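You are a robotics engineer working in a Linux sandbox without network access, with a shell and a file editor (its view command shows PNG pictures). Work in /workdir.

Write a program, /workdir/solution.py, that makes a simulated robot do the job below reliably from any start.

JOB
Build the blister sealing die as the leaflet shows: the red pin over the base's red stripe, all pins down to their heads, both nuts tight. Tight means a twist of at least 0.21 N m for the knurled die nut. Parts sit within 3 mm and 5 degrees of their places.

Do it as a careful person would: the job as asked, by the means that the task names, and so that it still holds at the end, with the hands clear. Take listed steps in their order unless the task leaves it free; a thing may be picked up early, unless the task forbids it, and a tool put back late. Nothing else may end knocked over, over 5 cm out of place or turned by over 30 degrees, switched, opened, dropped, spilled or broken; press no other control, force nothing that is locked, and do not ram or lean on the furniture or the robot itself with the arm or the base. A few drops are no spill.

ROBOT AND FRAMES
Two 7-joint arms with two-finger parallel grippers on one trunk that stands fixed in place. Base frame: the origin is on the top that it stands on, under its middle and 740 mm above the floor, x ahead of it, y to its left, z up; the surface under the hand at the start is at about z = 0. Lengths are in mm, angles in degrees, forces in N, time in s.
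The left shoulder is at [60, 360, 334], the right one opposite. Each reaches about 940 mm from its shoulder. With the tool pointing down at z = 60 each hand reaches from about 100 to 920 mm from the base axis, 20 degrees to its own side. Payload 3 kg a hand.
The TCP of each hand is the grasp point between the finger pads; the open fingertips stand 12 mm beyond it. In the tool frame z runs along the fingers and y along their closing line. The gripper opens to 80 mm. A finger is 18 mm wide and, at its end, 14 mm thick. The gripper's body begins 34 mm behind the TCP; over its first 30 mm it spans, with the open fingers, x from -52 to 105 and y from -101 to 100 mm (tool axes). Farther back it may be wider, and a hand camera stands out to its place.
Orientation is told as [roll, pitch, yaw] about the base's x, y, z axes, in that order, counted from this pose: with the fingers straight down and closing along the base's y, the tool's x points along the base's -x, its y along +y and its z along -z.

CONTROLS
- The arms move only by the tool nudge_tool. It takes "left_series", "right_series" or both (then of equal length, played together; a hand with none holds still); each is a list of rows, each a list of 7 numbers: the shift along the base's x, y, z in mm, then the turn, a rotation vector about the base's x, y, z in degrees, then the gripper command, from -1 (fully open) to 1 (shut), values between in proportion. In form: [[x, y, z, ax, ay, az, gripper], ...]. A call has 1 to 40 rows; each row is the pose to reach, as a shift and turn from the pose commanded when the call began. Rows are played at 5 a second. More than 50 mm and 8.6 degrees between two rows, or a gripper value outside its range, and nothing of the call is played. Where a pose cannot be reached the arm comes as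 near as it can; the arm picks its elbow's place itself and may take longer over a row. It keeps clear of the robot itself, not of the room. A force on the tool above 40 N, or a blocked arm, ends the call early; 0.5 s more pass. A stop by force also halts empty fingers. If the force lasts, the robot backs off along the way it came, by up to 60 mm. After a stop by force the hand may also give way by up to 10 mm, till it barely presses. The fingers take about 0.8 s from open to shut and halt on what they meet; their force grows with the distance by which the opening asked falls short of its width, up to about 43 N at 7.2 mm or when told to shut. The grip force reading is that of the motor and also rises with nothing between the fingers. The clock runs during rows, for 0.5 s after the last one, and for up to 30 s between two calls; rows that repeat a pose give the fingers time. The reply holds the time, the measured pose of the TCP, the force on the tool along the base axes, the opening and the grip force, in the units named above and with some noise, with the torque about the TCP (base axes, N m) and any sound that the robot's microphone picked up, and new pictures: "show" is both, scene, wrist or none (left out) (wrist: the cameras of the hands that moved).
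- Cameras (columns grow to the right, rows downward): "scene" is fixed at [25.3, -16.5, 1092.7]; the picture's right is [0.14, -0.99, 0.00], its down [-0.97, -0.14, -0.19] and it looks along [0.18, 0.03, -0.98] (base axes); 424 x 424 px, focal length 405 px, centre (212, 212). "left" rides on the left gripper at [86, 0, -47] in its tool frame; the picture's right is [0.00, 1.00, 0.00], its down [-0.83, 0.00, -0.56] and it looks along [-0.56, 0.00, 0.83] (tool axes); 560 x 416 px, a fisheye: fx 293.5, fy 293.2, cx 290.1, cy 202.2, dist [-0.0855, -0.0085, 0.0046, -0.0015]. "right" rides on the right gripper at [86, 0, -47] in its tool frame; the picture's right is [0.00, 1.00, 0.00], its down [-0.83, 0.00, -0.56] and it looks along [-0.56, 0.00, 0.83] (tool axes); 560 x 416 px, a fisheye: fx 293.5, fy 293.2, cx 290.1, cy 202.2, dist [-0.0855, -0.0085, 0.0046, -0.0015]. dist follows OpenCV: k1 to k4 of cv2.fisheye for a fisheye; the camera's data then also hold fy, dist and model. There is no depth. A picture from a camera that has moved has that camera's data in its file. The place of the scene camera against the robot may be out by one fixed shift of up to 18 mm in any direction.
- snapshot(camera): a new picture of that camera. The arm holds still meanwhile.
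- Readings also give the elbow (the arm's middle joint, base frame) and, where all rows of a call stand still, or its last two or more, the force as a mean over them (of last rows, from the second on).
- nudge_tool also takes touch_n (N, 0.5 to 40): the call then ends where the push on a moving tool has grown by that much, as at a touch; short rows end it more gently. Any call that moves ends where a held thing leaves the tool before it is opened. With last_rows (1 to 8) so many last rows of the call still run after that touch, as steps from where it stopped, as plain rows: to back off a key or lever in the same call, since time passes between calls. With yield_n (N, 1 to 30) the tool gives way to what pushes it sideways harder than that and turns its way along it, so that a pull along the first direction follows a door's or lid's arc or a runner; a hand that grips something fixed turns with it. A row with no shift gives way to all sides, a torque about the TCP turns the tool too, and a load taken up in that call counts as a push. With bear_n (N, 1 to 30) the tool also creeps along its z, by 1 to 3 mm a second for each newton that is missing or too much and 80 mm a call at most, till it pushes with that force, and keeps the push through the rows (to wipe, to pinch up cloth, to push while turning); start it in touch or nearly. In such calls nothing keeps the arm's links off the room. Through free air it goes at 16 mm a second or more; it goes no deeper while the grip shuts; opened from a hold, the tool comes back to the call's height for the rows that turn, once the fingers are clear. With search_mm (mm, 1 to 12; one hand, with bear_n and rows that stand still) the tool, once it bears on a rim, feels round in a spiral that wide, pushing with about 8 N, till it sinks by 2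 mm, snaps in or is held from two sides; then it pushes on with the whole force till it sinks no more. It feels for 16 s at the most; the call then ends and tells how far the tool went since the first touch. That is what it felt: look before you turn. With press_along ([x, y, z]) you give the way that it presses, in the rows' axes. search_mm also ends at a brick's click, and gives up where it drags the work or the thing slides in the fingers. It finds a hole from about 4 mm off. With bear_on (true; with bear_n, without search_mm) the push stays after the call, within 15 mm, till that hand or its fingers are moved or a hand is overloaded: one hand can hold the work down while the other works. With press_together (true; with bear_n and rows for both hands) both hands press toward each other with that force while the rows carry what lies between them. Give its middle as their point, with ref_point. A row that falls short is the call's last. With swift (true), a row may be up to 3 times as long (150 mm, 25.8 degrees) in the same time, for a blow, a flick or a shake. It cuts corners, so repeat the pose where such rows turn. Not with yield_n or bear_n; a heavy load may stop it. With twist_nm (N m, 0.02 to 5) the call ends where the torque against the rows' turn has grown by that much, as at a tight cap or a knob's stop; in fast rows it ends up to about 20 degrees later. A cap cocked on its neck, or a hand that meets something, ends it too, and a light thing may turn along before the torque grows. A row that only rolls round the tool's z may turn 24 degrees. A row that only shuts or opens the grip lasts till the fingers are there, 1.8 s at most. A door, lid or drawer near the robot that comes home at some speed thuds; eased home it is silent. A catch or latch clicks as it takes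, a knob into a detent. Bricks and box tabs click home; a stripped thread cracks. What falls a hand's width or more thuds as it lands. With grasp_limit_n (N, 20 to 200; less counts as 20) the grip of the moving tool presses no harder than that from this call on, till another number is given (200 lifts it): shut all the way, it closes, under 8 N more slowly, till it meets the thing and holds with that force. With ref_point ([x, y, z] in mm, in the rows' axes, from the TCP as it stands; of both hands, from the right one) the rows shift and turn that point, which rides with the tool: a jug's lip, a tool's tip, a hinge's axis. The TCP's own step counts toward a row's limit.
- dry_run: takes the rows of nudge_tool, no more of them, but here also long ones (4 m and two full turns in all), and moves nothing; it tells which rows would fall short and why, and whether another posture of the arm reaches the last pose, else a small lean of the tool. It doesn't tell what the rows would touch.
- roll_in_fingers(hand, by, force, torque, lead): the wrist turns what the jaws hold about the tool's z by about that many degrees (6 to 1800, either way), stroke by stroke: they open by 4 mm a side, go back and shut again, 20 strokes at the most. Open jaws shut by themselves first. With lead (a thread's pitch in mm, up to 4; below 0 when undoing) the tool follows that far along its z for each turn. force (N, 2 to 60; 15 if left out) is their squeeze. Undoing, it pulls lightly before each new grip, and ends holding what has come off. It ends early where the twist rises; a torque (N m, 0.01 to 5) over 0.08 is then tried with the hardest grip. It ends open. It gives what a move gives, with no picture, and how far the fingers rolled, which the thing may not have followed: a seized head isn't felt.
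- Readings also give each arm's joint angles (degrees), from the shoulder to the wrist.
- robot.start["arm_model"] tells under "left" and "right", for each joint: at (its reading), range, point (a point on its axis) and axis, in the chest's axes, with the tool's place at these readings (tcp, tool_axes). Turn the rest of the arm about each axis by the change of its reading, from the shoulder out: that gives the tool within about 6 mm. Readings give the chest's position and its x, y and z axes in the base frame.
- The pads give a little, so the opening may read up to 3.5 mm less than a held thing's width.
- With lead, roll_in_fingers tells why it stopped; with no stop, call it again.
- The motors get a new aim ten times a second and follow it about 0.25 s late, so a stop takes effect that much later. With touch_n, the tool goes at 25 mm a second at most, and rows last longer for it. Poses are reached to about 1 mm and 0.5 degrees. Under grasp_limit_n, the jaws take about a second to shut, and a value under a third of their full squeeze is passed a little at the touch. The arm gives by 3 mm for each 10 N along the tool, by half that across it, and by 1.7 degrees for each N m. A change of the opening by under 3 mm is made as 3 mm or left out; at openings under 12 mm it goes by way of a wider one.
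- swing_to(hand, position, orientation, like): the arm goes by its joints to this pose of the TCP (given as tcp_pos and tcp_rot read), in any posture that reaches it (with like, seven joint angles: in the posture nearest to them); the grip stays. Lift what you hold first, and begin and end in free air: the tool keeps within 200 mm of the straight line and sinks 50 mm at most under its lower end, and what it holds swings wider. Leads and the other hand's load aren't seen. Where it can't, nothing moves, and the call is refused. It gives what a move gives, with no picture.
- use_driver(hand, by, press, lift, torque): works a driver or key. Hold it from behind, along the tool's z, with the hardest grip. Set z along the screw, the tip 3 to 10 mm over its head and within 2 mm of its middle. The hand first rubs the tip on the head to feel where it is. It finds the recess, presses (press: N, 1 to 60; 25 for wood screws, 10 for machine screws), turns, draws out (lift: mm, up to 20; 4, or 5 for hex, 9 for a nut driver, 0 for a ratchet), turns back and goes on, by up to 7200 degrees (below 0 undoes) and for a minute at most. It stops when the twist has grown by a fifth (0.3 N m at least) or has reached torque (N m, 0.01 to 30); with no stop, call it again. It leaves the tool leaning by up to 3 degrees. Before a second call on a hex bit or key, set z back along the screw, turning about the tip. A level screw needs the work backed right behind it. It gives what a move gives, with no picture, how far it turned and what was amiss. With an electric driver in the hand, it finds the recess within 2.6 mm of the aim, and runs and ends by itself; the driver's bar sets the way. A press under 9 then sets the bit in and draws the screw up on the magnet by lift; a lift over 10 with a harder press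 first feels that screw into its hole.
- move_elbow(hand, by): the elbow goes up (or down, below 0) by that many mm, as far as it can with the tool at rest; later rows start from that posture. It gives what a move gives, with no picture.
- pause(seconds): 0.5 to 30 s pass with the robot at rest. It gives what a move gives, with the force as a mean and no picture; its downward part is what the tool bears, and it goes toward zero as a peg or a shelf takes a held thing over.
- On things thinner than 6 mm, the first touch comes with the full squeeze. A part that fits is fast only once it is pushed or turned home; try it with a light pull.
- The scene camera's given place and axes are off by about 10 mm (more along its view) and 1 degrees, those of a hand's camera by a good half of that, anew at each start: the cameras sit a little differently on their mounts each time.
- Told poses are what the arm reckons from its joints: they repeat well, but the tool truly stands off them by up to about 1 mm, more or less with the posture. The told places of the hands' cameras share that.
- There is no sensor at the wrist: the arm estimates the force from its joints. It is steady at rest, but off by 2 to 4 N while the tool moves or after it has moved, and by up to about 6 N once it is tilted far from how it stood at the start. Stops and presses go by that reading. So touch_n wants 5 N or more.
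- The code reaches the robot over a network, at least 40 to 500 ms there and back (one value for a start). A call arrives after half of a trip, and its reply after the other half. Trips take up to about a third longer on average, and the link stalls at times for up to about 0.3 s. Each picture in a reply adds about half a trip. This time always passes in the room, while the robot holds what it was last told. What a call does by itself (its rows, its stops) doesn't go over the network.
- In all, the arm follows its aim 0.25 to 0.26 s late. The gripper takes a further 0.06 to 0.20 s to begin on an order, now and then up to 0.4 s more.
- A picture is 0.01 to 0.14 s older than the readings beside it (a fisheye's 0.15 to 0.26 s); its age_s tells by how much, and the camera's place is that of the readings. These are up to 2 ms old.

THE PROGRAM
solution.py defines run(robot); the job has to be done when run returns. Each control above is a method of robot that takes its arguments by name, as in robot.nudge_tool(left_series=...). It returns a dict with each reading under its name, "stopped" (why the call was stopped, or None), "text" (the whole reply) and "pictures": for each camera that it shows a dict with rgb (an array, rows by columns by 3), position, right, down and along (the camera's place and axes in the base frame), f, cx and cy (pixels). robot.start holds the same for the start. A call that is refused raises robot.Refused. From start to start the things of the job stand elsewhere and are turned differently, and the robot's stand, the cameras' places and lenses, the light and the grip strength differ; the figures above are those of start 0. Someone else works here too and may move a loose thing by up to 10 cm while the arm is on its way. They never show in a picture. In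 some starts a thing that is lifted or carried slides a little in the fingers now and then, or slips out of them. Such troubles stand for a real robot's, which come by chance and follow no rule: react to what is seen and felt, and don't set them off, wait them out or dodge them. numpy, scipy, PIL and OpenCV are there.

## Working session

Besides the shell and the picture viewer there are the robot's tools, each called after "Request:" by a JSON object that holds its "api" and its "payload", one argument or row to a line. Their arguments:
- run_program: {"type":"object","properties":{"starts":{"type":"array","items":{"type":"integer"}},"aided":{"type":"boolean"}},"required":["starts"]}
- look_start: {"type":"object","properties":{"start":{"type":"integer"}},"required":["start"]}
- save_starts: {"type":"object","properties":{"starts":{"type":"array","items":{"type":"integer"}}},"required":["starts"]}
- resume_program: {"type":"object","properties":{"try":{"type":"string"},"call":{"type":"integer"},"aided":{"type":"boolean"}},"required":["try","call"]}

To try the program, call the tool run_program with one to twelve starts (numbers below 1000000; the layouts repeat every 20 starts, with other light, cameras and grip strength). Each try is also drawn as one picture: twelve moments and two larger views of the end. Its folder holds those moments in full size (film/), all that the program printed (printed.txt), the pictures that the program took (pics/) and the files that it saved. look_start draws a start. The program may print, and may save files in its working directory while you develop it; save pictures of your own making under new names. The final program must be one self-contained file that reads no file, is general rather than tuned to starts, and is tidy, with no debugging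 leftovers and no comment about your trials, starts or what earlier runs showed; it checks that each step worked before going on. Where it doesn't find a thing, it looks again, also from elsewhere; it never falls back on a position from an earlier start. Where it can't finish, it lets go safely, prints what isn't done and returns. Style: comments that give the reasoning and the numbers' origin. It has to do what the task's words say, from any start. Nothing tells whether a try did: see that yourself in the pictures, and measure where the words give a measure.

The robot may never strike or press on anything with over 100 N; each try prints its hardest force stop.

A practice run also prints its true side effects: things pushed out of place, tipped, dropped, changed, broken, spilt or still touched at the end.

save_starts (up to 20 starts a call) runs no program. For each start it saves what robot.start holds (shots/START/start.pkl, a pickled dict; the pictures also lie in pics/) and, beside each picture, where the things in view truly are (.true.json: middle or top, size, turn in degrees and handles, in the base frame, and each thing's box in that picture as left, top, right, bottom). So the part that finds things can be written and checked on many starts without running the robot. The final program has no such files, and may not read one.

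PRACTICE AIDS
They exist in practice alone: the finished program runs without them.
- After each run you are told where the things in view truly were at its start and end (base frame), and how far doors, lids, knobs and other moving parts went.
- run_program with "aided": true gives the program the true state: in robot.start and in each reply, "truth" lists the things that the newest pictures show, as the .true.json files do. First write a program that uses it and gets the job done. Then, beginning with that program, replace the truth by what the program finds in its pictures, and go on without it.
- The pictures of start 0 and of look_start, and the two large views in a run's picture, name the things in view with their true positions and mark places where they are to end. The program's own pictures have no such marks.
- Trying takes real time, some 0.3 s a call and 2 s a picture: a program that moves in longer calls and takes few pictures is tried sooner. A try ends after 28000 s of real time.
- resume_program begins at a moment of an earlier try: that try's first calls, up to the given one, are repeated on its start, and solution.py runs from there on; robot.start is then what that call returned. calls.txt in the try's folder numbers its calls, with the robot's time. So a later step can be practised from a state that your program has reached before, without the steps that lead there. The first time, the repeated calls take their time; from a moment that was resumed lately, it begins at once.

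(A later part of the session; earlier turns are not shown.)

```bash
cd /workdir && cat src/60_plan.py devtools.py
```

```text
# ------------------------------------------------------------------ choosing grasps

class Seat:
    """Where a part may go: its poses there, how far it sinks along the stud or hole that guides it, and
    how far short of the end it may be let go."""

    def __init__(self, kind, poses, depth, slack, on_base=True):
        self.kind, self.local, self.depth, self.slack, self.on_base = kind, poses, depth, slack, on_base
        self.threaded = on_base and kind is DIE_NUT
        self.cost = 0.0         # of a resting place: that of going on from it
        self.leeway = 0.0       # and the tilt from which the part still settles there

    def poses(self, hand):
        return [hand.base @ pose for pose in self.local] if self.on_base else self.local


def spun(place):
    return [Pose(place, turn(UP, spin)) for spin in range(0, 360, 15)]


# Heights over the base's top. The studs rise 54 mm; spacer 28, cavity plate 10 and gasket 5 make a stack of 43.
STUD_HEIGHT, STACK = 54.0, 43.0
THREAD_START = 51.0         # a nut drops 3 mm over the stud's plain end before the thread takes it
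FIRST_STROKE = -150.0       # clockwise, to start a nut


def leaflet_steps():
    """The seats in the leaflet's order; those of one step may be filled in any order."""
    studs = STUD_HOLES[::-1]
    return [[Seat(DIE_SPACER, spun(vec(stud, 0)), STUD_HEIGHT, 40) for stud in studs],
            [Seat(CAVITY_PLATE, [Pose([0, 0, 38])], STUD_HEIGHT - 28, 8)],
            [Seat(GASKET, [Pose([0, 0, STACK])], STUD_HEIGHT - 38, 7)],
            [Seat(BRASS_PIN, spun(vec(hole, STACK - 18)), 18, 8) for hole in BRASS_HOLES],
            [Seat(RED_PIN, spun(vec(RED_HOLE, STACK - 18)), 18, 8)],
            [Seat(DIE_NUT, spun(vec(stud, THREAD_START)), STUD_HEIGHT - THREAD_START, 0) for stud in studs]]


Grasp = namedtuple("Grasp", "cost hand pose held")
Placing = namedtuple("Placing", "cost part short")      # the part's pose, and how far above it the hand must stop

PLAY = 6.0                  # between each open finger and the part


def grasp_poses(thing):
    """Tool poses that close on the thing, each as (cost, pose, the ends of the band that is gripped)."""
    kind, pose = thing.kind, thing.pose
    leans, sides = [0, *(s * lean for lean in (10, 20, 30, 40, 45, 50) for s in (-1, 1))], [0, -4, 4]
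    if kind.shape is PLATE:     # off its middle, its weight tries to turn it in the fingers
        holds = [((x / 22) ** 2, s * pose.R[:, 1], vec(x, y, 0) + np.outer(kind.band, UP))
                 for x in range(-45, 46, 15) for y in (-WEB_Y, WEB_Y) for s in (-1, 1)]
        leans, sides = range(-30, 31, 5), [0]
    elif abs(pose.axis[2]) > 0.99:
        holds = [(0, closing, np.outer(kind.band, UP)) for closing in circle(24)]
    else:
        holds = [(0, s * unit(np.cross(UP, pose.axis)), np.outer(kind.band, UP)) for s in (-1, 1)]
        holds += [(1, s * pose.axis, np.outer((0, kind.shape.height), UP)) for s in (-1, 1) if abs(pose.axis[2]) < 0.25]
        sides += [-7, 7]
    lift = (kind.hold - np.mean(kind.band)) * max(pose.axis[2], 0)
    for (cost, closing, ends), lean in itertools.product(holds, leans):
        level, band = unit(closing * [1, 1, 0]), pose.apply(ends)
        axes = shortest_turn(level, closing) @ tool(bearing(level) - 90, lean)
        for side in sides:
            place = band.mean(0) + lift * along_pads(axes) + side * np.cross(UP, level)
            yield cost + (lean / 28) ** 2 + abs(side) / 6, Pose(place, axes), band


def along_pads(axes):
    """The direction nearest to straight up in which open fingers slide past what is between them."""
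    return unit(UP - axes[2, 1] * axes[:, 1])


def as_held(thing, grasp):
    """The thing's pose in the tool frame; a spacer has no top, so it counts from the end toward the hand."""
    pose = thing.pose
    if thing.kind is DIE_SPACER and pose.axis @ grasp.axis > 0:
        pose = pose @ Pose(SPACER.height * UP, turn([1, 0, 0], 180))
    return grasp.inverse() @ pose


def centred(kind, held):
    """The pose in the tool frame that shutting jaws give the part: square between the pads, in their middle."""
    spot = np.mean(kind.band) * UP
    if kind.shape is PLATE:
        spot[:2] = held.inverse().p[:2] * [1, 0] + [0, np.sign(held.inverse().p[1]) * WEB_Y]
        squared = shortest_turn(held.R[:, 1], held.R[:, 1] * [0, 1, 0]) @ held.R
    elif end_on(held):
        spot, squared = kind.shape.middle, shortest_turn(held.axis, held.axis * [0, 1, 0]) @ held.R
    else:
        squared = shortest_turn(held.axis, held.axis * [1, 0, 1]) @ held.R
    return Pose(held.apply(spot) * [1, 0, 1] - squared @ spot, squared)


def thinned(poses, count):
    return [poses[k] for k in np.unique(np.linspace(0, len(poses) - 1, count).round().astype(int))]


def grasps(hand, thing, others):
    """The ways in which this hand can take the thing from among the others, a Grasp each."""
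    options = [(cost + hand.strain(pose), pose, band) for cost, pose, band in grasp_poses(thing)]
    options = [option for option in options if option[0] < 30]
    if not options:
        return []
    around, with_it = Heights(others), Heights(others + [thing])
    poses = [pose for _, pose, _ in options]
    spans = [thing.kind.span(as_held(thing, pose)) for pose in poses]
    opened = {span: finger_points(span + 2 * PLAY, 1.5) for span in set(spans)}
    fingers, body = placed([opened[span] for span in spans], poses), placed(BODY, poses)
    # Where something is in the way, the grasp is taken that much higher up. A plate on the table needs all its height.
    rises = -np.minimum.reduce([around.gaps(fingers) - (0 if thing.kind.shape is PLATE else 1),
                                with_it.gaps(body, 4) - 3, around.gaps(hand.forearm(poses), 20) - 10]).clip(max=0)
    tight = 0.8 * (around.gaps(fingers, 4) + rises < -1e-3) + 0.4 * (around.gaps(body, 12) + rises < 0)
    hidden = ~around.shows(placed(CAMERA_PLACE[None], poses)[:, 0] + HOVER * UP, np.array([b.mean(0) for *_, b in options]))
    found = []
    for (cost, pose, band), rise, extra, barred in zip(options, rises, tight + 1.5 * hidden, crowded(poses)):
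        pose = pose.raised(rise)
        line = pose.local(np.linspace(*band, 25))
        reach = length(band[1] - band[0])
        covered = reach * np.mean((np.abs(line[:, 0]) < 8.5) & (line[:, 2] > -7) & (line[:, 2] < TIP - 0.5))
        if covered >= min(4, 0.6 * reach) and not barred:
            found.append(Grasp(cost + extra + 3 * max(1 - covered / min(reach, 11), 0), hand, pose, as_held(thing, pose)))
    return found


def eased(part, held, seat):
    """The part's pose at a resting place, tipped within the leeway so that the hand leans by less."""
    down, shape = (part @ held.inverse()).axis, seat.kind.shape
    tip = np.clip(angle(down, -UP) - 25, 0, seat.leeway)
    if not tip:
        return part
    middle = part.apply(shape.middle)
    part = Pose(middle, turn(np.cross(down, -UP), tip)) @ part.shifted(-middle)
    return part.raised(-part.apply(shape.bulk)[:, 2].min())


def best_placing(hand, held, seat, around):
    """The easiest way to bring a part that is held so to the seat: a Placing, or None."""
    parts, back = [eased(part, held, seat) for part in seat.poses(hand)], held.inverse()
    tools = [part @ back for part in parts]
    leans = np.array([180 - pose.tilt for pose in tools])
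    if leans.min() > (12 if seat.threaded else 56):
        return None
    costs, shorts = (leans / 40) ** 2, np.zeros(len(tools))
    for degrees in np.linspace(0, FIRST_STROKE, 6) if seat.threaded else [0]:
        poses = [turned_about(pose, part.p, degrees) for pose, part in zip(tools, parts)]
        fingers, body = placed(finger_points(seat.kind.span(held) + 2 * PLAY), poses), placed(BODY, poses)
        shorts = np.maximum.reduce([shorts, -around.gaps(fingers), 3 - around.gaps(body, 4),
                                    10 - around.gaps(hand.forearm(poses), 20)])
        costs += [hand.strain(pose) / (3 if seat.threaded else 1) for pose in poses]
        costs += 0.4 * (around.gaps(body, 12) + shorts < 0)
    if seat.threaded:       # the stroke must not pass the end of the last joint
        costs[np.array([not -190 < hand.polar(pose)[2] + hand.sign * FIRST_STROKE < 100 for pose in tools])] = np.inf
    costs = np.where((shorts > seat.slack + 0.5) | (leans > 56) | crowded(tools), np.inf, costs + shorts / 6)
    best = int(costs.argmin())
    return Placing(costs[best], parts[best], shorts[best]) if np.isfinite(costs[best]) else None


def best_plan(options, seats, around):
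    """The cheapest pair of a grasp and a placing: (grasp, seat, placing), or None."""
    best, least, known = None, np.inf, {}
    for grasp in sorted(options, key=lambda grasp: grasp.cost):
        if grasp.cost >= least:
            break
        for seat in seats:
            # Grasps that differ only by a turn about a round part's axis place it alike.
            axes = grasp.held.R if seat.kind.shape is PLATE else grasp.held.axis
            key = grasp.hand, seat, *np.rint(grasp.held.p), *np.rint(20 * axes.ravel())
            if key not in known:
                known[key] = best_placing(grasp.hand, grasp.held, seat, around)
            if known[key] and grasp.cost + known[key].cost + seat.cost < least:
                best, least = (grasp, seat), grasp.cost + known[key].cost + seat.cost
    return best and (*best, best_placing(best[0].hand, best[0].held, best[1], around))


def resting_seats(thing, hands, around, lying):
    """Clear places that both arms reach, to put a part down and take it anew: upright, or lying any way round."""
    if thing.kind.shape is PLATE:
        return [Seat(thing.kind, [thing.pose], 0, 4, on_base=False)]
    room = ndimage.distance_transform_edt(around.z < 1, Heights.STEP) * ((Heights.X > 140) & (Heights.X < 560))
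    for hand in hands:
        room *= np.abs(np.hypot(Heights.X - hand.shoulder[0], Heights.Y - hand.shoulder[1]) - 535) < 215
    seats = []
    for _ in range(5):
        cell = np.unravel_index(room.argmax(), room.shape)
        spot = vec(Heights.X[cell], Heights.Y[cell], 0)
        if room[cell] < 28:
            break
        room *= np.hypot(Heights.X - spot[0], Heights.Y - spot[1]) > 90
        for axis in circle(8) if lying else [UP]:
            poses = [thing.kind.shape.resting(axis).shifted(spot) @ spin for spin in spun(np.zeros(3))]
            tippy = thing.kind.shape is PIN and not lying       # a pin stands on its tip only if set down truly
            seats.append(Seat(thing.kind, poses, 0, 1 if tippy else 4, on_base=False))
            seats[-1].leeway = 0 if tippy else 12
    return seats


# ======================= dev logging =======================
import pickle, builtins, time, traceback, resource
LOG=open("log.txt","w"); META=open("views.pkl","wb")
np.set_printoptions(suppress=True,linewidth=220,precision=1)
class D: calls=0; t=0.0; truth=[]; job=None
def log(*a): builtins.print(f"[{D.calls} {D.t:.0f}s]",*a,file=LOG,flush=True)
def print(*a): log('PRINT',*a); builtins.print(f"[{D.calls}]",*[str(x)[:150] for x in a])
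def ps(p):
    if p is None: return 'None'
    return f"{p.p} tilt {p.tilt:.1f}"+(f" az {bearing(p.axis):.0f}" if p.tilt>3 else '')+f" yaw {bearing(p.R[:,0]):.1f}"
def tp(p):
    r=Rotation.from_matrix(p.R@TOOL_DOWN).as_euler('xyz',degrees=True); return f"{p.p} rpy {r}"
def tru(kind,near):
    n={'brass pin':'brass','red pin':'red stop'}.get(kind.name,kind.name.split()[0])
    c=[t for t in D.truth if n in t['name']]
    if not c: return 'truth -'
    t=min(c,key=lambda t:length(vec(t['centre'])-near))
    c=vec(t['centre']); 
    if kind.shape is PLATE: c[2]-=kind.band[0]/-2*-1
    return f"truth {c} tilt {t.get('tilt')} yaw {t['yaw']} ERR {near-c}"
class Spy:
    def __init__(s,r): s.r=r; s.start=r.start; s.Refused=r.Refused
    def __getattr__(s,n):
        f=getattr(s.r,n)
        def g(**k):
            r=f(**k); D.calls+=1; D.t=r.get('time',D.t)
            if n=='snapshot': D.truth=r.get('truth',[])
            if n=='dry_run':
                if 'every row' not in r['text']: log('  dry',r['text'][:170])
            elif n not in('pause','snapshot'):
                h=k.get('hand') or ('left' if 'left_series' in k else 'right')
                o={a:b for a,b in k.items() if a not in('show','left_series','right_series','hand')}
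                x=' | '.join(l for l in r['text'].split('\n') if not l.startswith(('left_','right_','chest','time','stopped','truth')) and 'joints allow' not in l)[:200]
                log('    ',n[:5],h[0],len(k.get(h+'_series',[])),o or '',vec(r[h+'_tcp_pos']),vec(r[h+'_tcp_rot']),'F',vec(r[h+'_wrist_force']),'Tz',r[h+'_ft_torque'][2],'w',r[h+'_grip_width'],'q7',round(r[h+'_joint angles'][6]),'ez',round(r[h+'_elbow'][2]),('STOP '+r['stopped'][:95]) if r['stopped'] else '',x)
            return r
        return g
_look=Hand.look
def look(h):
    v=_look(h); v.call=D.calls
    pickle.dump(dict(call=D.calls,hand=h.side,p=h.pose.p,R=h.pose.R,width=h.opening,mount=h.mount_error,truth=D.truth,who=[f.name for f in traceback.extract_stack()[-5:-1]],
        load=h.load and (h.load.kind.name,h.held.p,h.held.R)),META); META.flush()
    return v
Hand.look=look
def after(owner,name,show):
    f=getattr(owner,name) if owner else globals()[name]
    def g(*a,**k):
        t=time.process_time(); r=f(*a,**k); s=show(r,*a)
        if s: log(name,s,f'cpu {time.process_time()-t:.1f}')
        return r
    setattr(owner,name,g) if owner else globals().__setitem__(name,g)
def mid(k,p): return p.apply(k.shape.middle)
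after(None,'calibrate',lambda r,*a:f"mount {r[0]} base {ps(r[1])} q {r[2]:.2f} from {a[1].p}")
after(None,'fit_plate',lambda r,v,k,g:f"{k.name} {r[0]:.2f} {ps(r[1])} {tru(k,mid(k,r[1]))}")
after(None,'fit_turned',lambda r,v,k,f,c,rad,*a:rad<15 and f"{k.name} {r[0]:.2f} {ps(r[1])} {tru(k,mid(k,r[1]))}")
after(None,'find_turned',lambda r,p,k,f:f"{k.name} "+' '.join(f"{s:.2f}@{t.middle.round().astype(int)}/{t.pose.tilt:.0f}" for s,t in r[:6]))
after(None,'fit_held',lambda r,v,k,h:f"{k.name} {r[0]:.2f} change {r[1].p-h.p} {apart(r[1],h)[1]:.1f}deg; world {ps(v.tool@r[1])} {tru(k,mid(k,v.tool@r[1]))}")
after(None,'fit_seated',lambda r,v,k,s,d:f"{k.name} n={len(v)} {r[0]:.2f} off {r[1].p-s.p} tilt {r[1].tilt:.1f} {tru(k,mid(k,r[1]))}")
after(Job,'take_stock',lambda r,j,v:'\n      '+'\n      '.join(f"{t.kind.name} {ps(t.pose)}" for t in [*j.fixtures.values(),*j.loose])+'\n     ')
after(Job,'plan',lambda r,j,t,*a:f"{t.kind.name} at {ps(t.pose)} -> {r[0].hand.side} cost {r[0].cost:.1f}+{r[2].cost:.1f} grasp {tp(r[0].pose)} place {tp(r[2].part@r[0].held.inverse())} short {r[2].short:.1f} {'' if r[1].on_base else 'REST'}")
after(Job,'lower',lambda r,j,h,s,p:f"{s.kind.name} ok={r} over seat {(h.pose@h.held).p-p.part.p}")
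_run=run
def run(robot):
    try: _run(Spy(robot))
    except Exception: log(traceback.format_exc()); raise
    finally: log('END cpu',round(time.process_time()),'MB',resource.getrusage(resource.RUSAGE_SELF).ru_maxrss//1000)
```

```bash
cd /workdir && cat src/70_job.py
```

```text
# ------------------------------------------------------------------ the job

# Tool poses (x, y, z, pitch) from which the hands' cameras cover the table; all are over the leaflet's top.
SURVEY = {"left": [(420, 260, 380, 5), (360, 340, 320, 28), (340, -30, 320, 28)],
          "right": [(420, -330, 380, 5), (360, -420, 320, 28), (340, -30, 320, 28)]}
SURVEY_SHIFTS = [(0, 0, 0), (70, -60, 0), (-40, -110, 0), (40, 60, 0)]      # for one survey after another
ROUND_THE_DIE = [(0, 25, 170), (55, 10, 190), (0, 0, 130), (-55, 10, 190), (-95, 20, 220)]     # yaw, pitch, z
PARK = (370, 560, 420)      # leaves the other arm the most room
PITCH = 1.25                # of the studs' M8 thread
TIGHT = 0.4                 # N m: the 0.21 asked for, plus the torque reading's drift of 0.12, plus some


def looking_at(point, yaw, pitch, z):
    """The tool pose at height z that has the point a little above the fingers in the picture."""
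    axes = tool(yaw, pitch)
    camera, sight = axes @ CAMERA_PLACE, axes @ [-0.45, 0, 0.89]
    return Pose(point + (z + camera[2] - point[2]) / sight[2] * sight - camera, axes)


class Job:
    def __init__(self, robot):
        self.robot = robot
        self.hands = [Hand(robot, "left"), Hand(robot, "right")]
        self.active = None          # the hand that is over the table; the other one is parked
        self.steps = leaflet_steps()
        self.fixtures, self.stands = {}, []
        self.loose = []             # the parts that are still to be fitted
        self.built = {}             # seat: the part on it
        self.tight = set()          # the seats whose nuts are tight
        self.doubts = []            # things that a close look did not bear out
        self.surveys = 0

    def things(self, but=None):
        base = self.fixtures.get(BLUE_BASE)
        studs = [Thing(STEEL_STUD, base.pose @ Pose(vec(stud, 0))) for stud in STUD_HOLES if base]
        known = [*self.fixtures.values(), *self.stands, *studs, *self.built.values(), *self.loose]
        return [thing for thing in known if thing is not but]

    def open_seats(self, kind=None):
        return [seat for step in self.steps for seat in step if seat not in self.built and kind in (None, seat.kind)]

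    # ---- moving about

    def airspace(self, but=None):
        """What a hand keeps above on its way: a pin may stand anywhere, and so may a leaflet not yet seen."""
        return Heights(self.things(but), least=40 if self.surveys else Tent.HEIGHT)

    def travel(self, hand, goal):
        self.use(hand)
        hand.travel(goal, self.airspace(hand.load))

    def use(self, hand):
        if self.active is not hand:
            self.park()
            self.active = hand

    def park(self):
        if self.active:
            self.active.travel(Pose(np.multiply(PARK, (1, self.active.sign, 1)), tool()), self.airspace())
            self.active = None

    def views_from(self, hand, poses):
        views = []
        hand.grip = -1.0
        for pose in poses:
            try:
                self.travel(hand, pose)
            except Trouble as trouble:      # the picture is of use from wherever the hand got to
                print(trouble)
            views.append(hand.look())
        return views

    def views_of_die(self, hand, base):
        return self.views_from(hand, [looking_at(base.p, hand.sign * yaw, *rest) for yaw, *rest in ROUND_THE_DIE])

    # ---- taking stock

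    def survey_views(self, shift):
        order = sorted(self.hands, key=lambda hand: hand is not self.active)
        return {hand: self.views_from(hand, [Pose(vec(place) + np.multiply(shift, (1, hand.sign, 1)), tool(0, pitch))
                                             for *place, pitch in SURVEY[hand.side]]) for hand in order}

    def set_up(self):
        """Find the base, calibrate both hand cameras on it, and take stock of everything else."""
        for hand in self.hands:
            hand.go(Pose(vec(hand.aim.p[:2], PARK[2]), hand.aim.R))
        for hand in self.hands[::-1]:
            self.use(hand)
        for shift in SURVEY_SHIFTS:
            surveyed = self.survey_views(shift)
            views = sum(surveyed.values(), [])
            self.find_fixtures(views)
            base = find_base(views, Heights(self.things()))
            self.surveys += PAPER in self.fixtures
            if base and all(self.calibrate(hand, base) for hand in reversed(surveyed)):
                break
        else:
            raise Trouble("the die's base was not found")
        self.fixtures[BLUE_BASE] = Thing(BLUE_BASE, between(*(hand.base for hand in self.hands), 0.5))
        for hand, own in surveyed.items():
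            for view in own:
                view.correct(hand.mount_error)
        self.take_stock(views)

    def calibrate(self, hand, rough):
        views = self.views_of_die(hand, rough)
        hand.mount_error, hand.base, quality = calibrate(views, rough)
        return quality > 0.75

    def find_fixtures(self, views):
        for kind, top in ((PAPER, 0), (GREY_TRAY, TRAY_TOP), (WHITE_RACK, RACK_TOP)):
            upright = [thing for thing in self.fixtures.values() if thing.kind is PAPER]
            pose = find_leaflet(views) if kind is PAPER else find_slab(views, kind, top, Heights(upright))
            if pose:
                self.fixtures[kind] = Thing(kind, pose)

    def survey(self):
        surveyed = self.survey_views(SURVEY_SHIFTS[self.surveys % len(SURVEY_SHIFTS)])
        self.surveys += 1
        self.take_stock(sum(surveyed.values(), []))

    def take_stock(self, views):
        self.find_fixtures(views)
        earlier, self.loose = self.loose, []
        for kind, thickness in ((CAVITY_PLATE, 10), (GASKET, 5)):
            if self.open_seats(kind):
                pose = find_plate(views, kind, STAND_TOP + thickness, Heights(self.things()))
                self.loose += [Thing(kind, pose)] if pose else [thing for thing in earlier if thing.kind is kind]
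                if pose and len(self.stands) < 2 and not self.built:
                    self.stands.append(Thing(WOODEN_STAND, Pose(vec(pose.p[:2], STAND_TOP), pose.R)))
        floor = Heights(self.things())
        plan = Plan(views, 20, floor, draped=True)
        for kind in (DIE_SPACER, BRASS_PIN, RED_PIN, DIE_NUT):
            wanted = len(self.open_seats(kind))
            found = find_turned(plan, kind, floor) if wanted else []
            found = [(score / (2 if near_any(thing, self.doubts) else 1), thing) for score, thing in found
                     if not near_any(thing, self.built.values())]
            # A part that is hidden now is taken to be where it was, unless a better find turns up.
            found += [(0.45, thing) for thing in earlier if thing.kind is kind
                      and not near_any(thing, [other for _, other in found])]
            self.loose += [thing for _, thing in sorted(found, key=lambda entry: -entry[0])[:wanted]]
        # Awkward parts come first, while the die is lowest: those that have fallen over, then the nearest.
        self.loose.sort(key=lambda thing: (thing.pose.tilt < 20, self.gap_to_die(thing)))

    # ---- one part

    def all_grasps(self, thing, others):
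        return [grasp for hand in self.hands for grasp in grasps(hand, thing, others)]

    def destinations(self, thing, seats, direct):
        """The seats themselves; failing those, resting places from which the part can go straight on to them."""
        if direct:
            yield seats
        others = self.things(but=thing)
        around = Heights(others)
        for lying in (False, True) if isinstance(thing.kind.shape, Turned) else ():
            rests = []
            for rest in resting_seats(thing, self.hands, around, lying):
                plan = best_plan(self.all_grasps(Thing(thing.kind, rest.local[0]), others), seats, around)
                if plan:
                    rest.cost = plan[0].cost + plan[2].cost + length(rest.local[0].p - thing.pose.p) / 1000
                    rests.append(rest)
            yield sorted(rests, key=lambda rest: rest.cost)[:6]

    def plan(self, thing, seats, direct=True, kept=None):
        """Grasp, seat and placing for the thing; a grasp like the kept one is preferred."""
        others = self.things(but=thing)
        around = Heights(others)
        for targets in self.destinations(thing, seats, direct):
            for _ in range(14):
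                options = []
                for grasp in self.all_grasps(thing, others):
                    same = kept and grasp.hand is kept.hand and apart(grasp.pose, kept.pose)[1] < 12
                    options.append(grasp._replace(cost=grasp.cost + 0.3 * (grasp.hand is not self.active) - 0.6 * bool(same)))
                plan = best_plan(options, targets, around)
                if not plan:
                    break
                if self.within_reach(thing, *plan):
                    return plan
        raise Trouble(f"no way was found to take the {thing.kind.name}")

    def within_reach(self, thing, grasp, seat, placing):
        """Try the whole way in a dry run; the end that fails is shunned from then on."""
        hand, airspace = grasp.hand, self.airspace(thing)
        self.use(hand)
        seated = placing.part @ grasp.held.inverse()
        there = hand.route(hand.aim, grasp.pose.raised(OVERVIEW), airspace, np.zeros((0, 3)))
        onward = hand.route(grasp.pose, seated.raised(seat.depth), airspace, grasp.held.apply(thing.kind.shape.bulk))
        fetch = [*thinned(there, 10), grasp.pose.raised(OVERVIEW), grasp.pose]
        bring = [*thinned(onward, 10), seated]
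        if seat.threaded:
            bring += [turned_about(seated, placing.part.p, share * FIRST_STROKE) for share in (0.25, 0.5, 0.75, 1)]
        if hand.reaches(fetch + bring + [bring[-1].raised(70)]):
            return True
        hand.shunned.append((seated if hand.reaches(fetch) else grasp.pose, 4))
        return False

    def approach(self, thing, seats, direct):
        """Bring a hand over the thing and look closely, until the plan fits what is seen."""
        grasp = None
        for _ in range(4):
            looked = grasp
            grasp, seat, _ = self.plan(thing, seats, direct, kept=looked)
            hand = grasp.hand
            if looked and hand is looked.hand and np.all(np.less(apart(grasp.pose, looked.pose), (20, 20))):
                return grasp, seat
            hand.grip = 1 - (thing.kind.width + 2 * PLAY) / 40
            self.travel(hand, grasp.pose.raised(OVERVIEW))
            views = [hand.look()]
            hand.go(grasp.pose.raised(HOVER), step=25)
            views.append(hand.look())
            if thing.kind.shape is PLATE:
                score, pose = fit_plate(views, thing.kind, thing.pose)
            else:
                floor = Heights([other for other in self.things() if not isinstance(other.kind.shape, Turned)])
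                score, pose = fit_turned(views, thing.kind, floor, thing.middle, 14, 1.0, [thing.pose])
            if score < 0.45:
                self.loose.remove(thing)
                self.doubts.append(thing)
                hand.shunned.append((grasp.pose, 1))
                raise Trouble(f"the {thing.kind.name} is not where it was seen")
            thing.pose = pose
        raise Trouble(f"the {thing.kind.name} looks different from every side")

    def pick(self, thing, grasp):
        hand, kind = grasp.hand, thing.kind
        hand.go(grasp.pose.raised(HOVER))
        hand.go(grasp.pose.raised(32), step=15)
        blocked = hand.feel_to(grasp.pose.p[2], 7, step=4) > grasp.pose.p[2] + 2
        if not blocked:
            hand.set_opening(0)
        # The pads give, so the opening reads up to 2 mm under the part's width.
        if blocked or abs(hand.opening - (kind.width - 0.8)) > 2.5:
            hand.shunned.append((grasp.pose, 1))
            self.let_go(hand, kind)
            raise Trouble(f"the {kind.name} was not gripped")
        self.loose.remove(thing)
        hand.load, hand.held = thing, centred(kind, as_held(thing, hand.pose))
        hand.go(hand.aim.raised(20), step=7)

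    def let_go(self, hand, kind):
        hand.load = None
        hand.set_opening(kind.width + 2 * PLAY)
        hand.move(hand.aim.raised(20), step=7)
        hand.move(hand.aim.raised(HOVER - 20))

    def carry(self, hand, seats):
        """Carry the load over one of the seats, see how it sits in the fingers, and aim it."""
        kind, around = hand.load.kind, Heights(self.things())
        for _ in range(4):
            plan = best_plan([Grasp(0, hand, None, hand.held)], seats, around)
            if not plan:
                break
            _, seat, placing = plan
            self.travel(hand, (placing.part @ hand.held.inverse()).raised(seat.depth + 20))
            before, (score, seen) = hand.held, fit_held(hand.look(), kind, hand.held)
            if score > 0.3:
                hand.held = seen
            if np.all(np.less(apart(before, hand.held), (5, 6))):
                return seat, placing
        raise Trouble(f"the {kind.name} sits badly in the fingers")

    def lower(self, hand, seat, placing):
        """Feel the load down onto the seat; True if it got there."""
        seated = placing.part @ hand.held.inverse()
        end, rim = seated.p[2] + placing.short, seated.p[2] + seat.depth
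        hand.go(seated.raised(seat.depth + 12))
        hand.go(seated.raised(seat.depth + 5), step=4)
        if seat.threaded:
            return self.start_thread(hand, placing.part.p, rim)
        if seat.depth and hand.feel_to(max(rim - 8, end), 6, step=2) > rim - 5:
            hand.play([hand.aim] * 3, bear_n=8, search_mm=5, press_along=[0, 0, -1])
            if hand.pose.p[2] > rim - 5:
                return False
        if hand.feel_to(end - 2, 8) > end + 2 and seat.depth:       # a tight fit wants a firmer push
            hand.feel_to(end - 2, 25, step=2)
        return hand.pose.p[2] < seated.p[2] + seat.slack + 2

    def start_thread(self, hand, stud, rim):
        """Turn the nut on under a light push; True if it then holds against a light pull."""
        if hand.feel_to(rim - 7, 6, step=1.5) > rim - 1:
            hand.play([hand.aim] * 3, bear_n=5, search_mm=4)
        axis = hand.pose.apply(hand.held.p)
        stroke = [turned_about(hand.aim, axis, share * FIRST_STROKE) for share in np.linspace(0.05, 1, 20)]
        hand.play(stroke, bear_n=3)
        before = hand.pose.p[2]
        return hand.feel_to(before + 6, 7, step=1) < before + 3.5

    def place(self, hand, seats):
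        """Put the load on one of the seats and let go; gives that seat."""
        thing = hand.load
        for _ in range(4):
            seat, placing = self.carry(hand, seats)
            if self.lower(hand, seat, placing):
                thing.pose = placing.part
                self.let_go(hand, thing.kind)
                self.loose.insert(0, thing)
                return seat
            hand.shunned.append((placing.part @ hand.held.inverse(), 0.7))
            hand.go(hand.aim.raised(seat.depth + 15), step=10)
        raise Trouble(f"the {thing.kind.name} would not go on")

    def seen_on(self, seat, hand, views):
        """The seat's part as these views show it, and its height over the seat; None if it isn't there."""
        home = seat.poses(hand)[0].raised(STACK - THREAD_START if seat.threaded else 0)
        score, pose = fit_seated(views, seat.kind, home, 13 if seat.threaded else seat.depth)
        if score < (0.5 if seat.kind.shape is PLATE else 0.3):
            return None, None
        return pose, float(np.abs(pose.apply(seat.kind.shape.bulk) - home.apply(seat.kind.shape.bulk))[:, 2].max())

    def install(self, thing, direct=True):
        """Fit the thing to an open seat of its kind, or bring it to a place from where that can be done."""
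        grasp, seat = self.approach(thing, self.open_seats(thing.kind), direct)
        hand = grasp.hand
        self.pick(thing, grasp)
        seat = self.place(hand, [seat])
        if not seat.on_base:
            return
        pose, height = self.seen_on(seat, hand, [hand.look()])
        allowed = np.inf if seat.threaded else 2.2
        if pose is None or height > allowed:
            pose, height = self.seen_on(seat, hand, self.views_of_die(hand, hand.base))
        if pose is None and not seat.threaded:
            self.loose.remove(thing)
            raise Trouble(f"the {thing.kind.name} did not stay on its seat")
        if pose is None or height <= allowed:
            self.loose.remove(thing)
            self.built[seat] = thing
        else:       # it hangs above its seat, and is taken again from there
            thing.pose = pose

    def recover(self):
        """Put down what is held, and take stock anew."""
        hand = self.active
        if hand and hand.load:
            thing = hand.load
            try:
                around = Heights(self.things())
                self.place(hand, [seat for lying in (False, True) for seat in resting_seats(thing, self.hands, around, lying)])
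            except Trouble:
                if hand.load:
                    hand.feel_to(0, 6, step=4)
                    self.let_go(hand, thing.kind)
        self.survey()

    # ---- the nuts

    def grip_nut(self, seat, height, twist):
        """Set the open fingers of the better placed hand round the nut, with the tool along the stud."""
        def upright(hand):
            stud = seat.poses(hand)[0].p
            return Pose(stud + (STACK - THREAD_START + height + DIE_NUT.hold + 1) * UP,
                        tool(bearing(stud - hand.shoulder) + hand.sign * twist))

        hand = min(self.hands, key=lambda hand: hand.strain(upright(hand)) + 0.5 * (hand is not self.active))
        pose = upright(hand)
        hand.grip = 1 - (DIE_NUT.width + 2 * PLAY) / 40
        self.travel(hand, pose.raised(HOVER))
        seen, now = self.seen_on(seat, hand, [hand.look()])
        height, pose = (now, pose.raised(now - height)) if seen else (height, pose)
        hand.go(pose.raised(22), step=15)
        if hand.feel_to(pose.p[2], 7, step=4) > pose.p[2] + 3:
            raise Trouble("the fingers did not get round the nut")
        return hand, height

    def tighten(self, seat):
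        hand, height = self.grip_nut(seat, THREAD_START - STACK, Hand.MID_TWIST)
        for _ in range(5):      # a call turns the nut by some 900 degrees; it needs 2200
            hand.note(self.robot.roll_in_fingers(hand=hand.side, by=1800, force=15, torque=0.3, lead=PITCH))
            hand.aim, hand.grip = hand.pose, 1 - hand.opening / 40
            if hand.stopped:
                break
        hand.move(hand.aim.raised(HOVER), step=15)
        # That stop comes just as the nut meets the gasket. The last strokes are measured, with the hardest grip.
        for _ in range(4):
            hand, height = self.grip_nut(seat, 0, Hand.MID_TWIST)
            if height > 2.2:
                raise Trouble("the nut is not down yet")
            hand.set_opening(0)
            if hand.opening < DIE_NUT.width - 4:
                raise Trouble("the nut was not gripped")
            hand.move(turned_about(hand.aim, hand.aim.p, -40), step_degrees=2, twist_nm=TIGHT)
            tight = "torque grew" in hand.stopped
            self.let_go(hand, DIE_NUT)
            if tight:
                self.tight.add(seat)
                self.built[seat].pose = seat.poses(hand)[0].raised(STACK - THREAD_START)
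                return
        raise Trouble("the nut did not come tight")

    # ---- all of it

    def final_check(self):
        """Look the die over; a pin that is not down to its head is a loose part again."""
        hand = self.active or self.hands[0]
        views = self.views_of_die(hand, hand.base)
        for seat, thing in list(self.built.items()):
            if seat.kind.shape is PIN:
                pose, height = self.seen_on(seat, hand, views)
                if pose is None or height > 2.2:
                    del self.built[seat]
                    self.loose += [Thing(thing.kind, pose)] if pose else []

    def gap_to_die(self, thing):
        return length(np.maximum(np.abs(self.fixtures[BLUE_BASE].pose.local(thing.middle)[:2]) - BASE.half, 0))

    def hemmed_in(self):
        """A small part so near the die that it could hardly be taken once the plates are on, if there is one."""
        stack = Thing(GASKET, self.fixtures[BLUE_BASE].pose.raised(STACK))
        for thing in self.loose:
            if isinstance(thing.kind.shape, Turned) and self.gap_to_die(thing) < 25:
                if all(grasp.cost > 2.5 for grasp in self.all_grasps(thing, self.things(but=thing) + [stack])):
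                    return thing
        return None

    def next_action(self):
        """Do the next thing that the leaflet asks for; False when all is done."""
        slack_nuts = [seat for seat in self.built if seat.threaded and seat not in self.tight]
        if slack_nuts:
            self.tighten(slack_nuts[0])
        elif self.open_seats():
            kind = self.open_seats()[0].kind
            in_the_way = kind is CAVITY_PLATE and self.hemmed_in()
            thing = in_the_way or next((thing for thing in self.loose if thing.kind is kind), None)
            if not thing:
                raise Trouble(f"no loose {kind.name} is in sight")
            self.install(thing, direct=not in_the_way)
        else:
            self.final_check()
            return bool(self.open_seats())
        return True

    def build(self):
        self.set_up()
        progress, setbacks, troubled = 0, 0, False
        while setbacks < 9:
            try:
                if troubled:
                    self.recover()
                troubled = False
                if not self.next_action():
                    return
            except Trouble as trouble:
                print(trouble)
                troubled = True
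            done = len(self.built) + len(self.tight)
            progress, setbacks = max(done, progress), 0 if done > progress else setbacks + 1

    def leave(self):
        """Set down what may still be held, park, and tell what is left undone."""
        hand = self.active
        try:
            if hand and hand.load:
                kind = hand.load.kind
                hand.feel_to(0, 6, step=4)
                self.let_go(hand, kind)
            self.park()
        except Trouble as trouble:
            print(trouble)
        undone = [f"a {seat.kind.name} is not fitted" for seat in self.open_seats()]
        undone += ["a nut is not tight" for seat in self.built if seat.threaded and seat not in self.tight]
        print("Not done: " + "; ".join(undone) if undone else "The die is built and both nuts are tight.")


def run(robot):
    job = Job(robot)
    try:
        job.build()
    except (Trouble, robot.Refused) as trouble:
        print(trouble)
    job.leave()
```

```bash
cd /workdir; ls runs | tail -30; cat lg.sh rv.py ts.py ts.sh mk.sh; free -m
```

```text
004_start0
005_start0
006_start0
007_start0
007_start2
008_start1
008_start10
008_start12
008_start13
008_start4
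008_start7
009_start0
010_start0
011_start0
012_start0
013_start8
014_start0
015_start1
015_start11
015_start12
015_start16
015_start17
015_start19
015_start2
015_start3
015_start5
015_start6
015_start8
015_start9
016_start12
#!/bin/sh
# lg.sh run from to : compact log between call numbers
awk -v a=$2 -v b=$3 'match($0,/^\[[0-9]+/){n=substr($0,2,RLENGTH-1)+0} n>=a&&n<=b' runs/$1/log.txt | sed -E 's/stopped in row/row/; s/the force on the tool//; s/ stops so far.*//; s/ cpu [0-9.]+//; s/\((left|right) hand\)://; s/changed by as much.*/touch/; s/ Tz [-0-9.]+//; s/ q7 [-0-9]+ ez [0-9]+//; s/nudge //; s/ [0-9]+s\]/]/; s/ +/ /g; s/\[ /[/g; s/; the commanded.*//; s/head pan, tilt.*//' | cut -c1-${4:-200}
# load the views of a run: views(run) -> list of View with .meta
from dev import *
import json,os
def views(run,lo=0,hi=9999):
    f=open(f'/workdir/runs/{run}/views.pkl','rb'); M=[]
    while True:
        try: M.append(pickle.load(f))
        except EOFError: break
    P=[p for p in sorted(glob.glob(f'/workdir/runs/{run}/pics/*.png')) if not os.path.basename(p).startswith('000')]
    assert len(P)>=len(M),(len(P),len(M))
    out=[]
    for m,p in zip(M,P):
        if not lo<=m['call']<=hi: continue
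        j=json.load(open(p[:-4]+'.json')); j['rgb']=np.array(Image.open(p).convert('RGB'))
        v=View(j,Pose(m['p'],m['R']),m['width'],m['mount']); v.meta=m; v.file=p; out.append(v)
    return out
def crop(v,point,size=60,out=240):
    u=v.project(vec(point)[None])[0]; im=cv2.getRectSubPix(v.rgb,(size,size),(float(u[0]),float(u[1])))
    return cv2.resize(im,(out,out),interpolation=cv2.INTER_CUBIC)
import re
def stock(run,call):
    """things of the last take_stock at or before this call (fixtures only), from the log"""
    txt=open(f'/workdir/runs/{run}/log.txt').read(); out={}
    for m in re.finditer(r'\[(\d+) \d+s\] take_stock \n((?:      .*\n)+)',txt):
        if int(m[1])>call and out: break
        for l in m[2].split('\n'):
            k={'leaflet':PAPER,'tray':GREY_TRAY,'rack':WHITE_RACK,'base':BLUE_BASE}.get(l.split('[')[0].strip())
            if k: out[k]=Thing(k,Pose(vec([float(x) for x in l.split('[')[1].split(']')[0].split()]),turn(UP,float(l.split('yaw')[1]))))
    T=list(out.values()); b=out[BLUE_BASE].pose
    for s in (-1,1): T.append(Thing(WOODEN_STAND,Pose([b.p[0]-20,b.p[1]+s*335,16],b.R)))
    return T+[Thing(STEEL_STUD,b@Pose(vec(s,0))) for s in STUD_HOLES]
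def truth_of(V):
    T={}
    for v in V:
        for t in v.meta['truth']: T[(t['name'],round(t['centre'][0]),round(t['centre'][1]))]=t
    return list(T.values())
def plates_of(T):
    return [Thing(CAVITY_PLATE if 'cav' in t['name'] else GASKET,Pose(vec(t['centre'][:2],t['centre'][2]+t['size'][2]/2),turn(UP,t['yaw']))) for t in T if 'cavity' in t['name'] or 'gasket' in t['name']]
# offline test of find_turned on recorded surveys:  ts.py run [run...]
from rv import *
KN={'spacer':DIE_SPACER,'brass':BRASS_PIN,'red stop':RED_PIN,'nut':DIE_NUT}
def surveys(run):
    V=views(run); mount={v.meta['hand']:v.meta['mount'] for v in V}
    calls=[int(m) for m in re.findall(r'\[(\d+) \d+s\] take_stock',open(f'/workdir/runs/{run}/log.txt').read())]; last=0
    for c in calls:
        S=[v for v in V if last<v.meta['call']<=c and any('survey' in w for w in v.meta['who'])]; last=c
        for v in S: v.correct(mount[v.meta['hand']])
        yield c,S
        V=[v for v in V if v.meta['call']>c]
def test(run,maxn=3,kinds=KN):
    for n,(c,S) in enumerate(surveys(run)):
        if n>=maxn: break
        T=truth_of(S); F=stock(run,c); floor=Heights(F+plates_of(T)); plan=Plan(S,20,floor,draped=True); base=[f for f in F if f.kind is BLUE_BASE][0].pose
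        line=f"{run[4:]}@{c}"
        for nm,k in kinds.items():
            tr=[t for t in T if nm in t['name']]
            fitted=lambda t:abs(base.local(vec(t['centre']))[:2]).max()<135 and abs(base.local(vec(t['centre']))[1])<56 and t['tilt']<5
            loose=[t for t in tr if not fitted(t)]
            if not loose: continue
            found=find_turned(plan,k,floor); near=lambda t,th:length((vec(t['centre'])-th.middle)[:2])<9
            sc=[max([s for s,th in found if near(t,th)],default=0) for t in loose]
            fal=[(s,th) for s,th in found if not any(length((vec(t['centre'])-th.middle)[:2])<18 for t in tr)]
            line+=f" | {nm[:3]} "+' '.join(f"{s*100:.0f}"+('L' if t['tilt']>20 else '')+(f"{vec(t['centre']).astype(int)}" if s<0.4 else '') for s,t in zip(sc,loose))+(f" F{fal[0][0]*100:.0f}"+(str(fal[0][1].middle.astype(int)) if fal[0][0]>0.33 else '') if fal else '')
        print(line,flush=True)
if __name__=='__main__':
    for r in sys.argv[1:]: test(r)
#!/bin/bash
export OMP_NUM_THREADS=1 OPENBLAS_NUM_THREADS=1
python3 ts.py 015_start{1,2,3,5,6,8} > /tmp/o1 & python3 ts.py 015_start{9,11,12,16,17,19} > /tmp/o2; wait; cat /tmp/o1 /tmp/o2
#!/bin/sh
cd /workdir; cat src/*.py devtools.py > solution.py; python -m pyflakes solution.py 2>/dev/null | head; python -c "import ast;ast.parse(open('/workdir/solution.py').read())"
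               total        used        free      shared  buff/cache   available
Mem:            3984         282        3788          13          75        3701
Swap:              0           0           0
```

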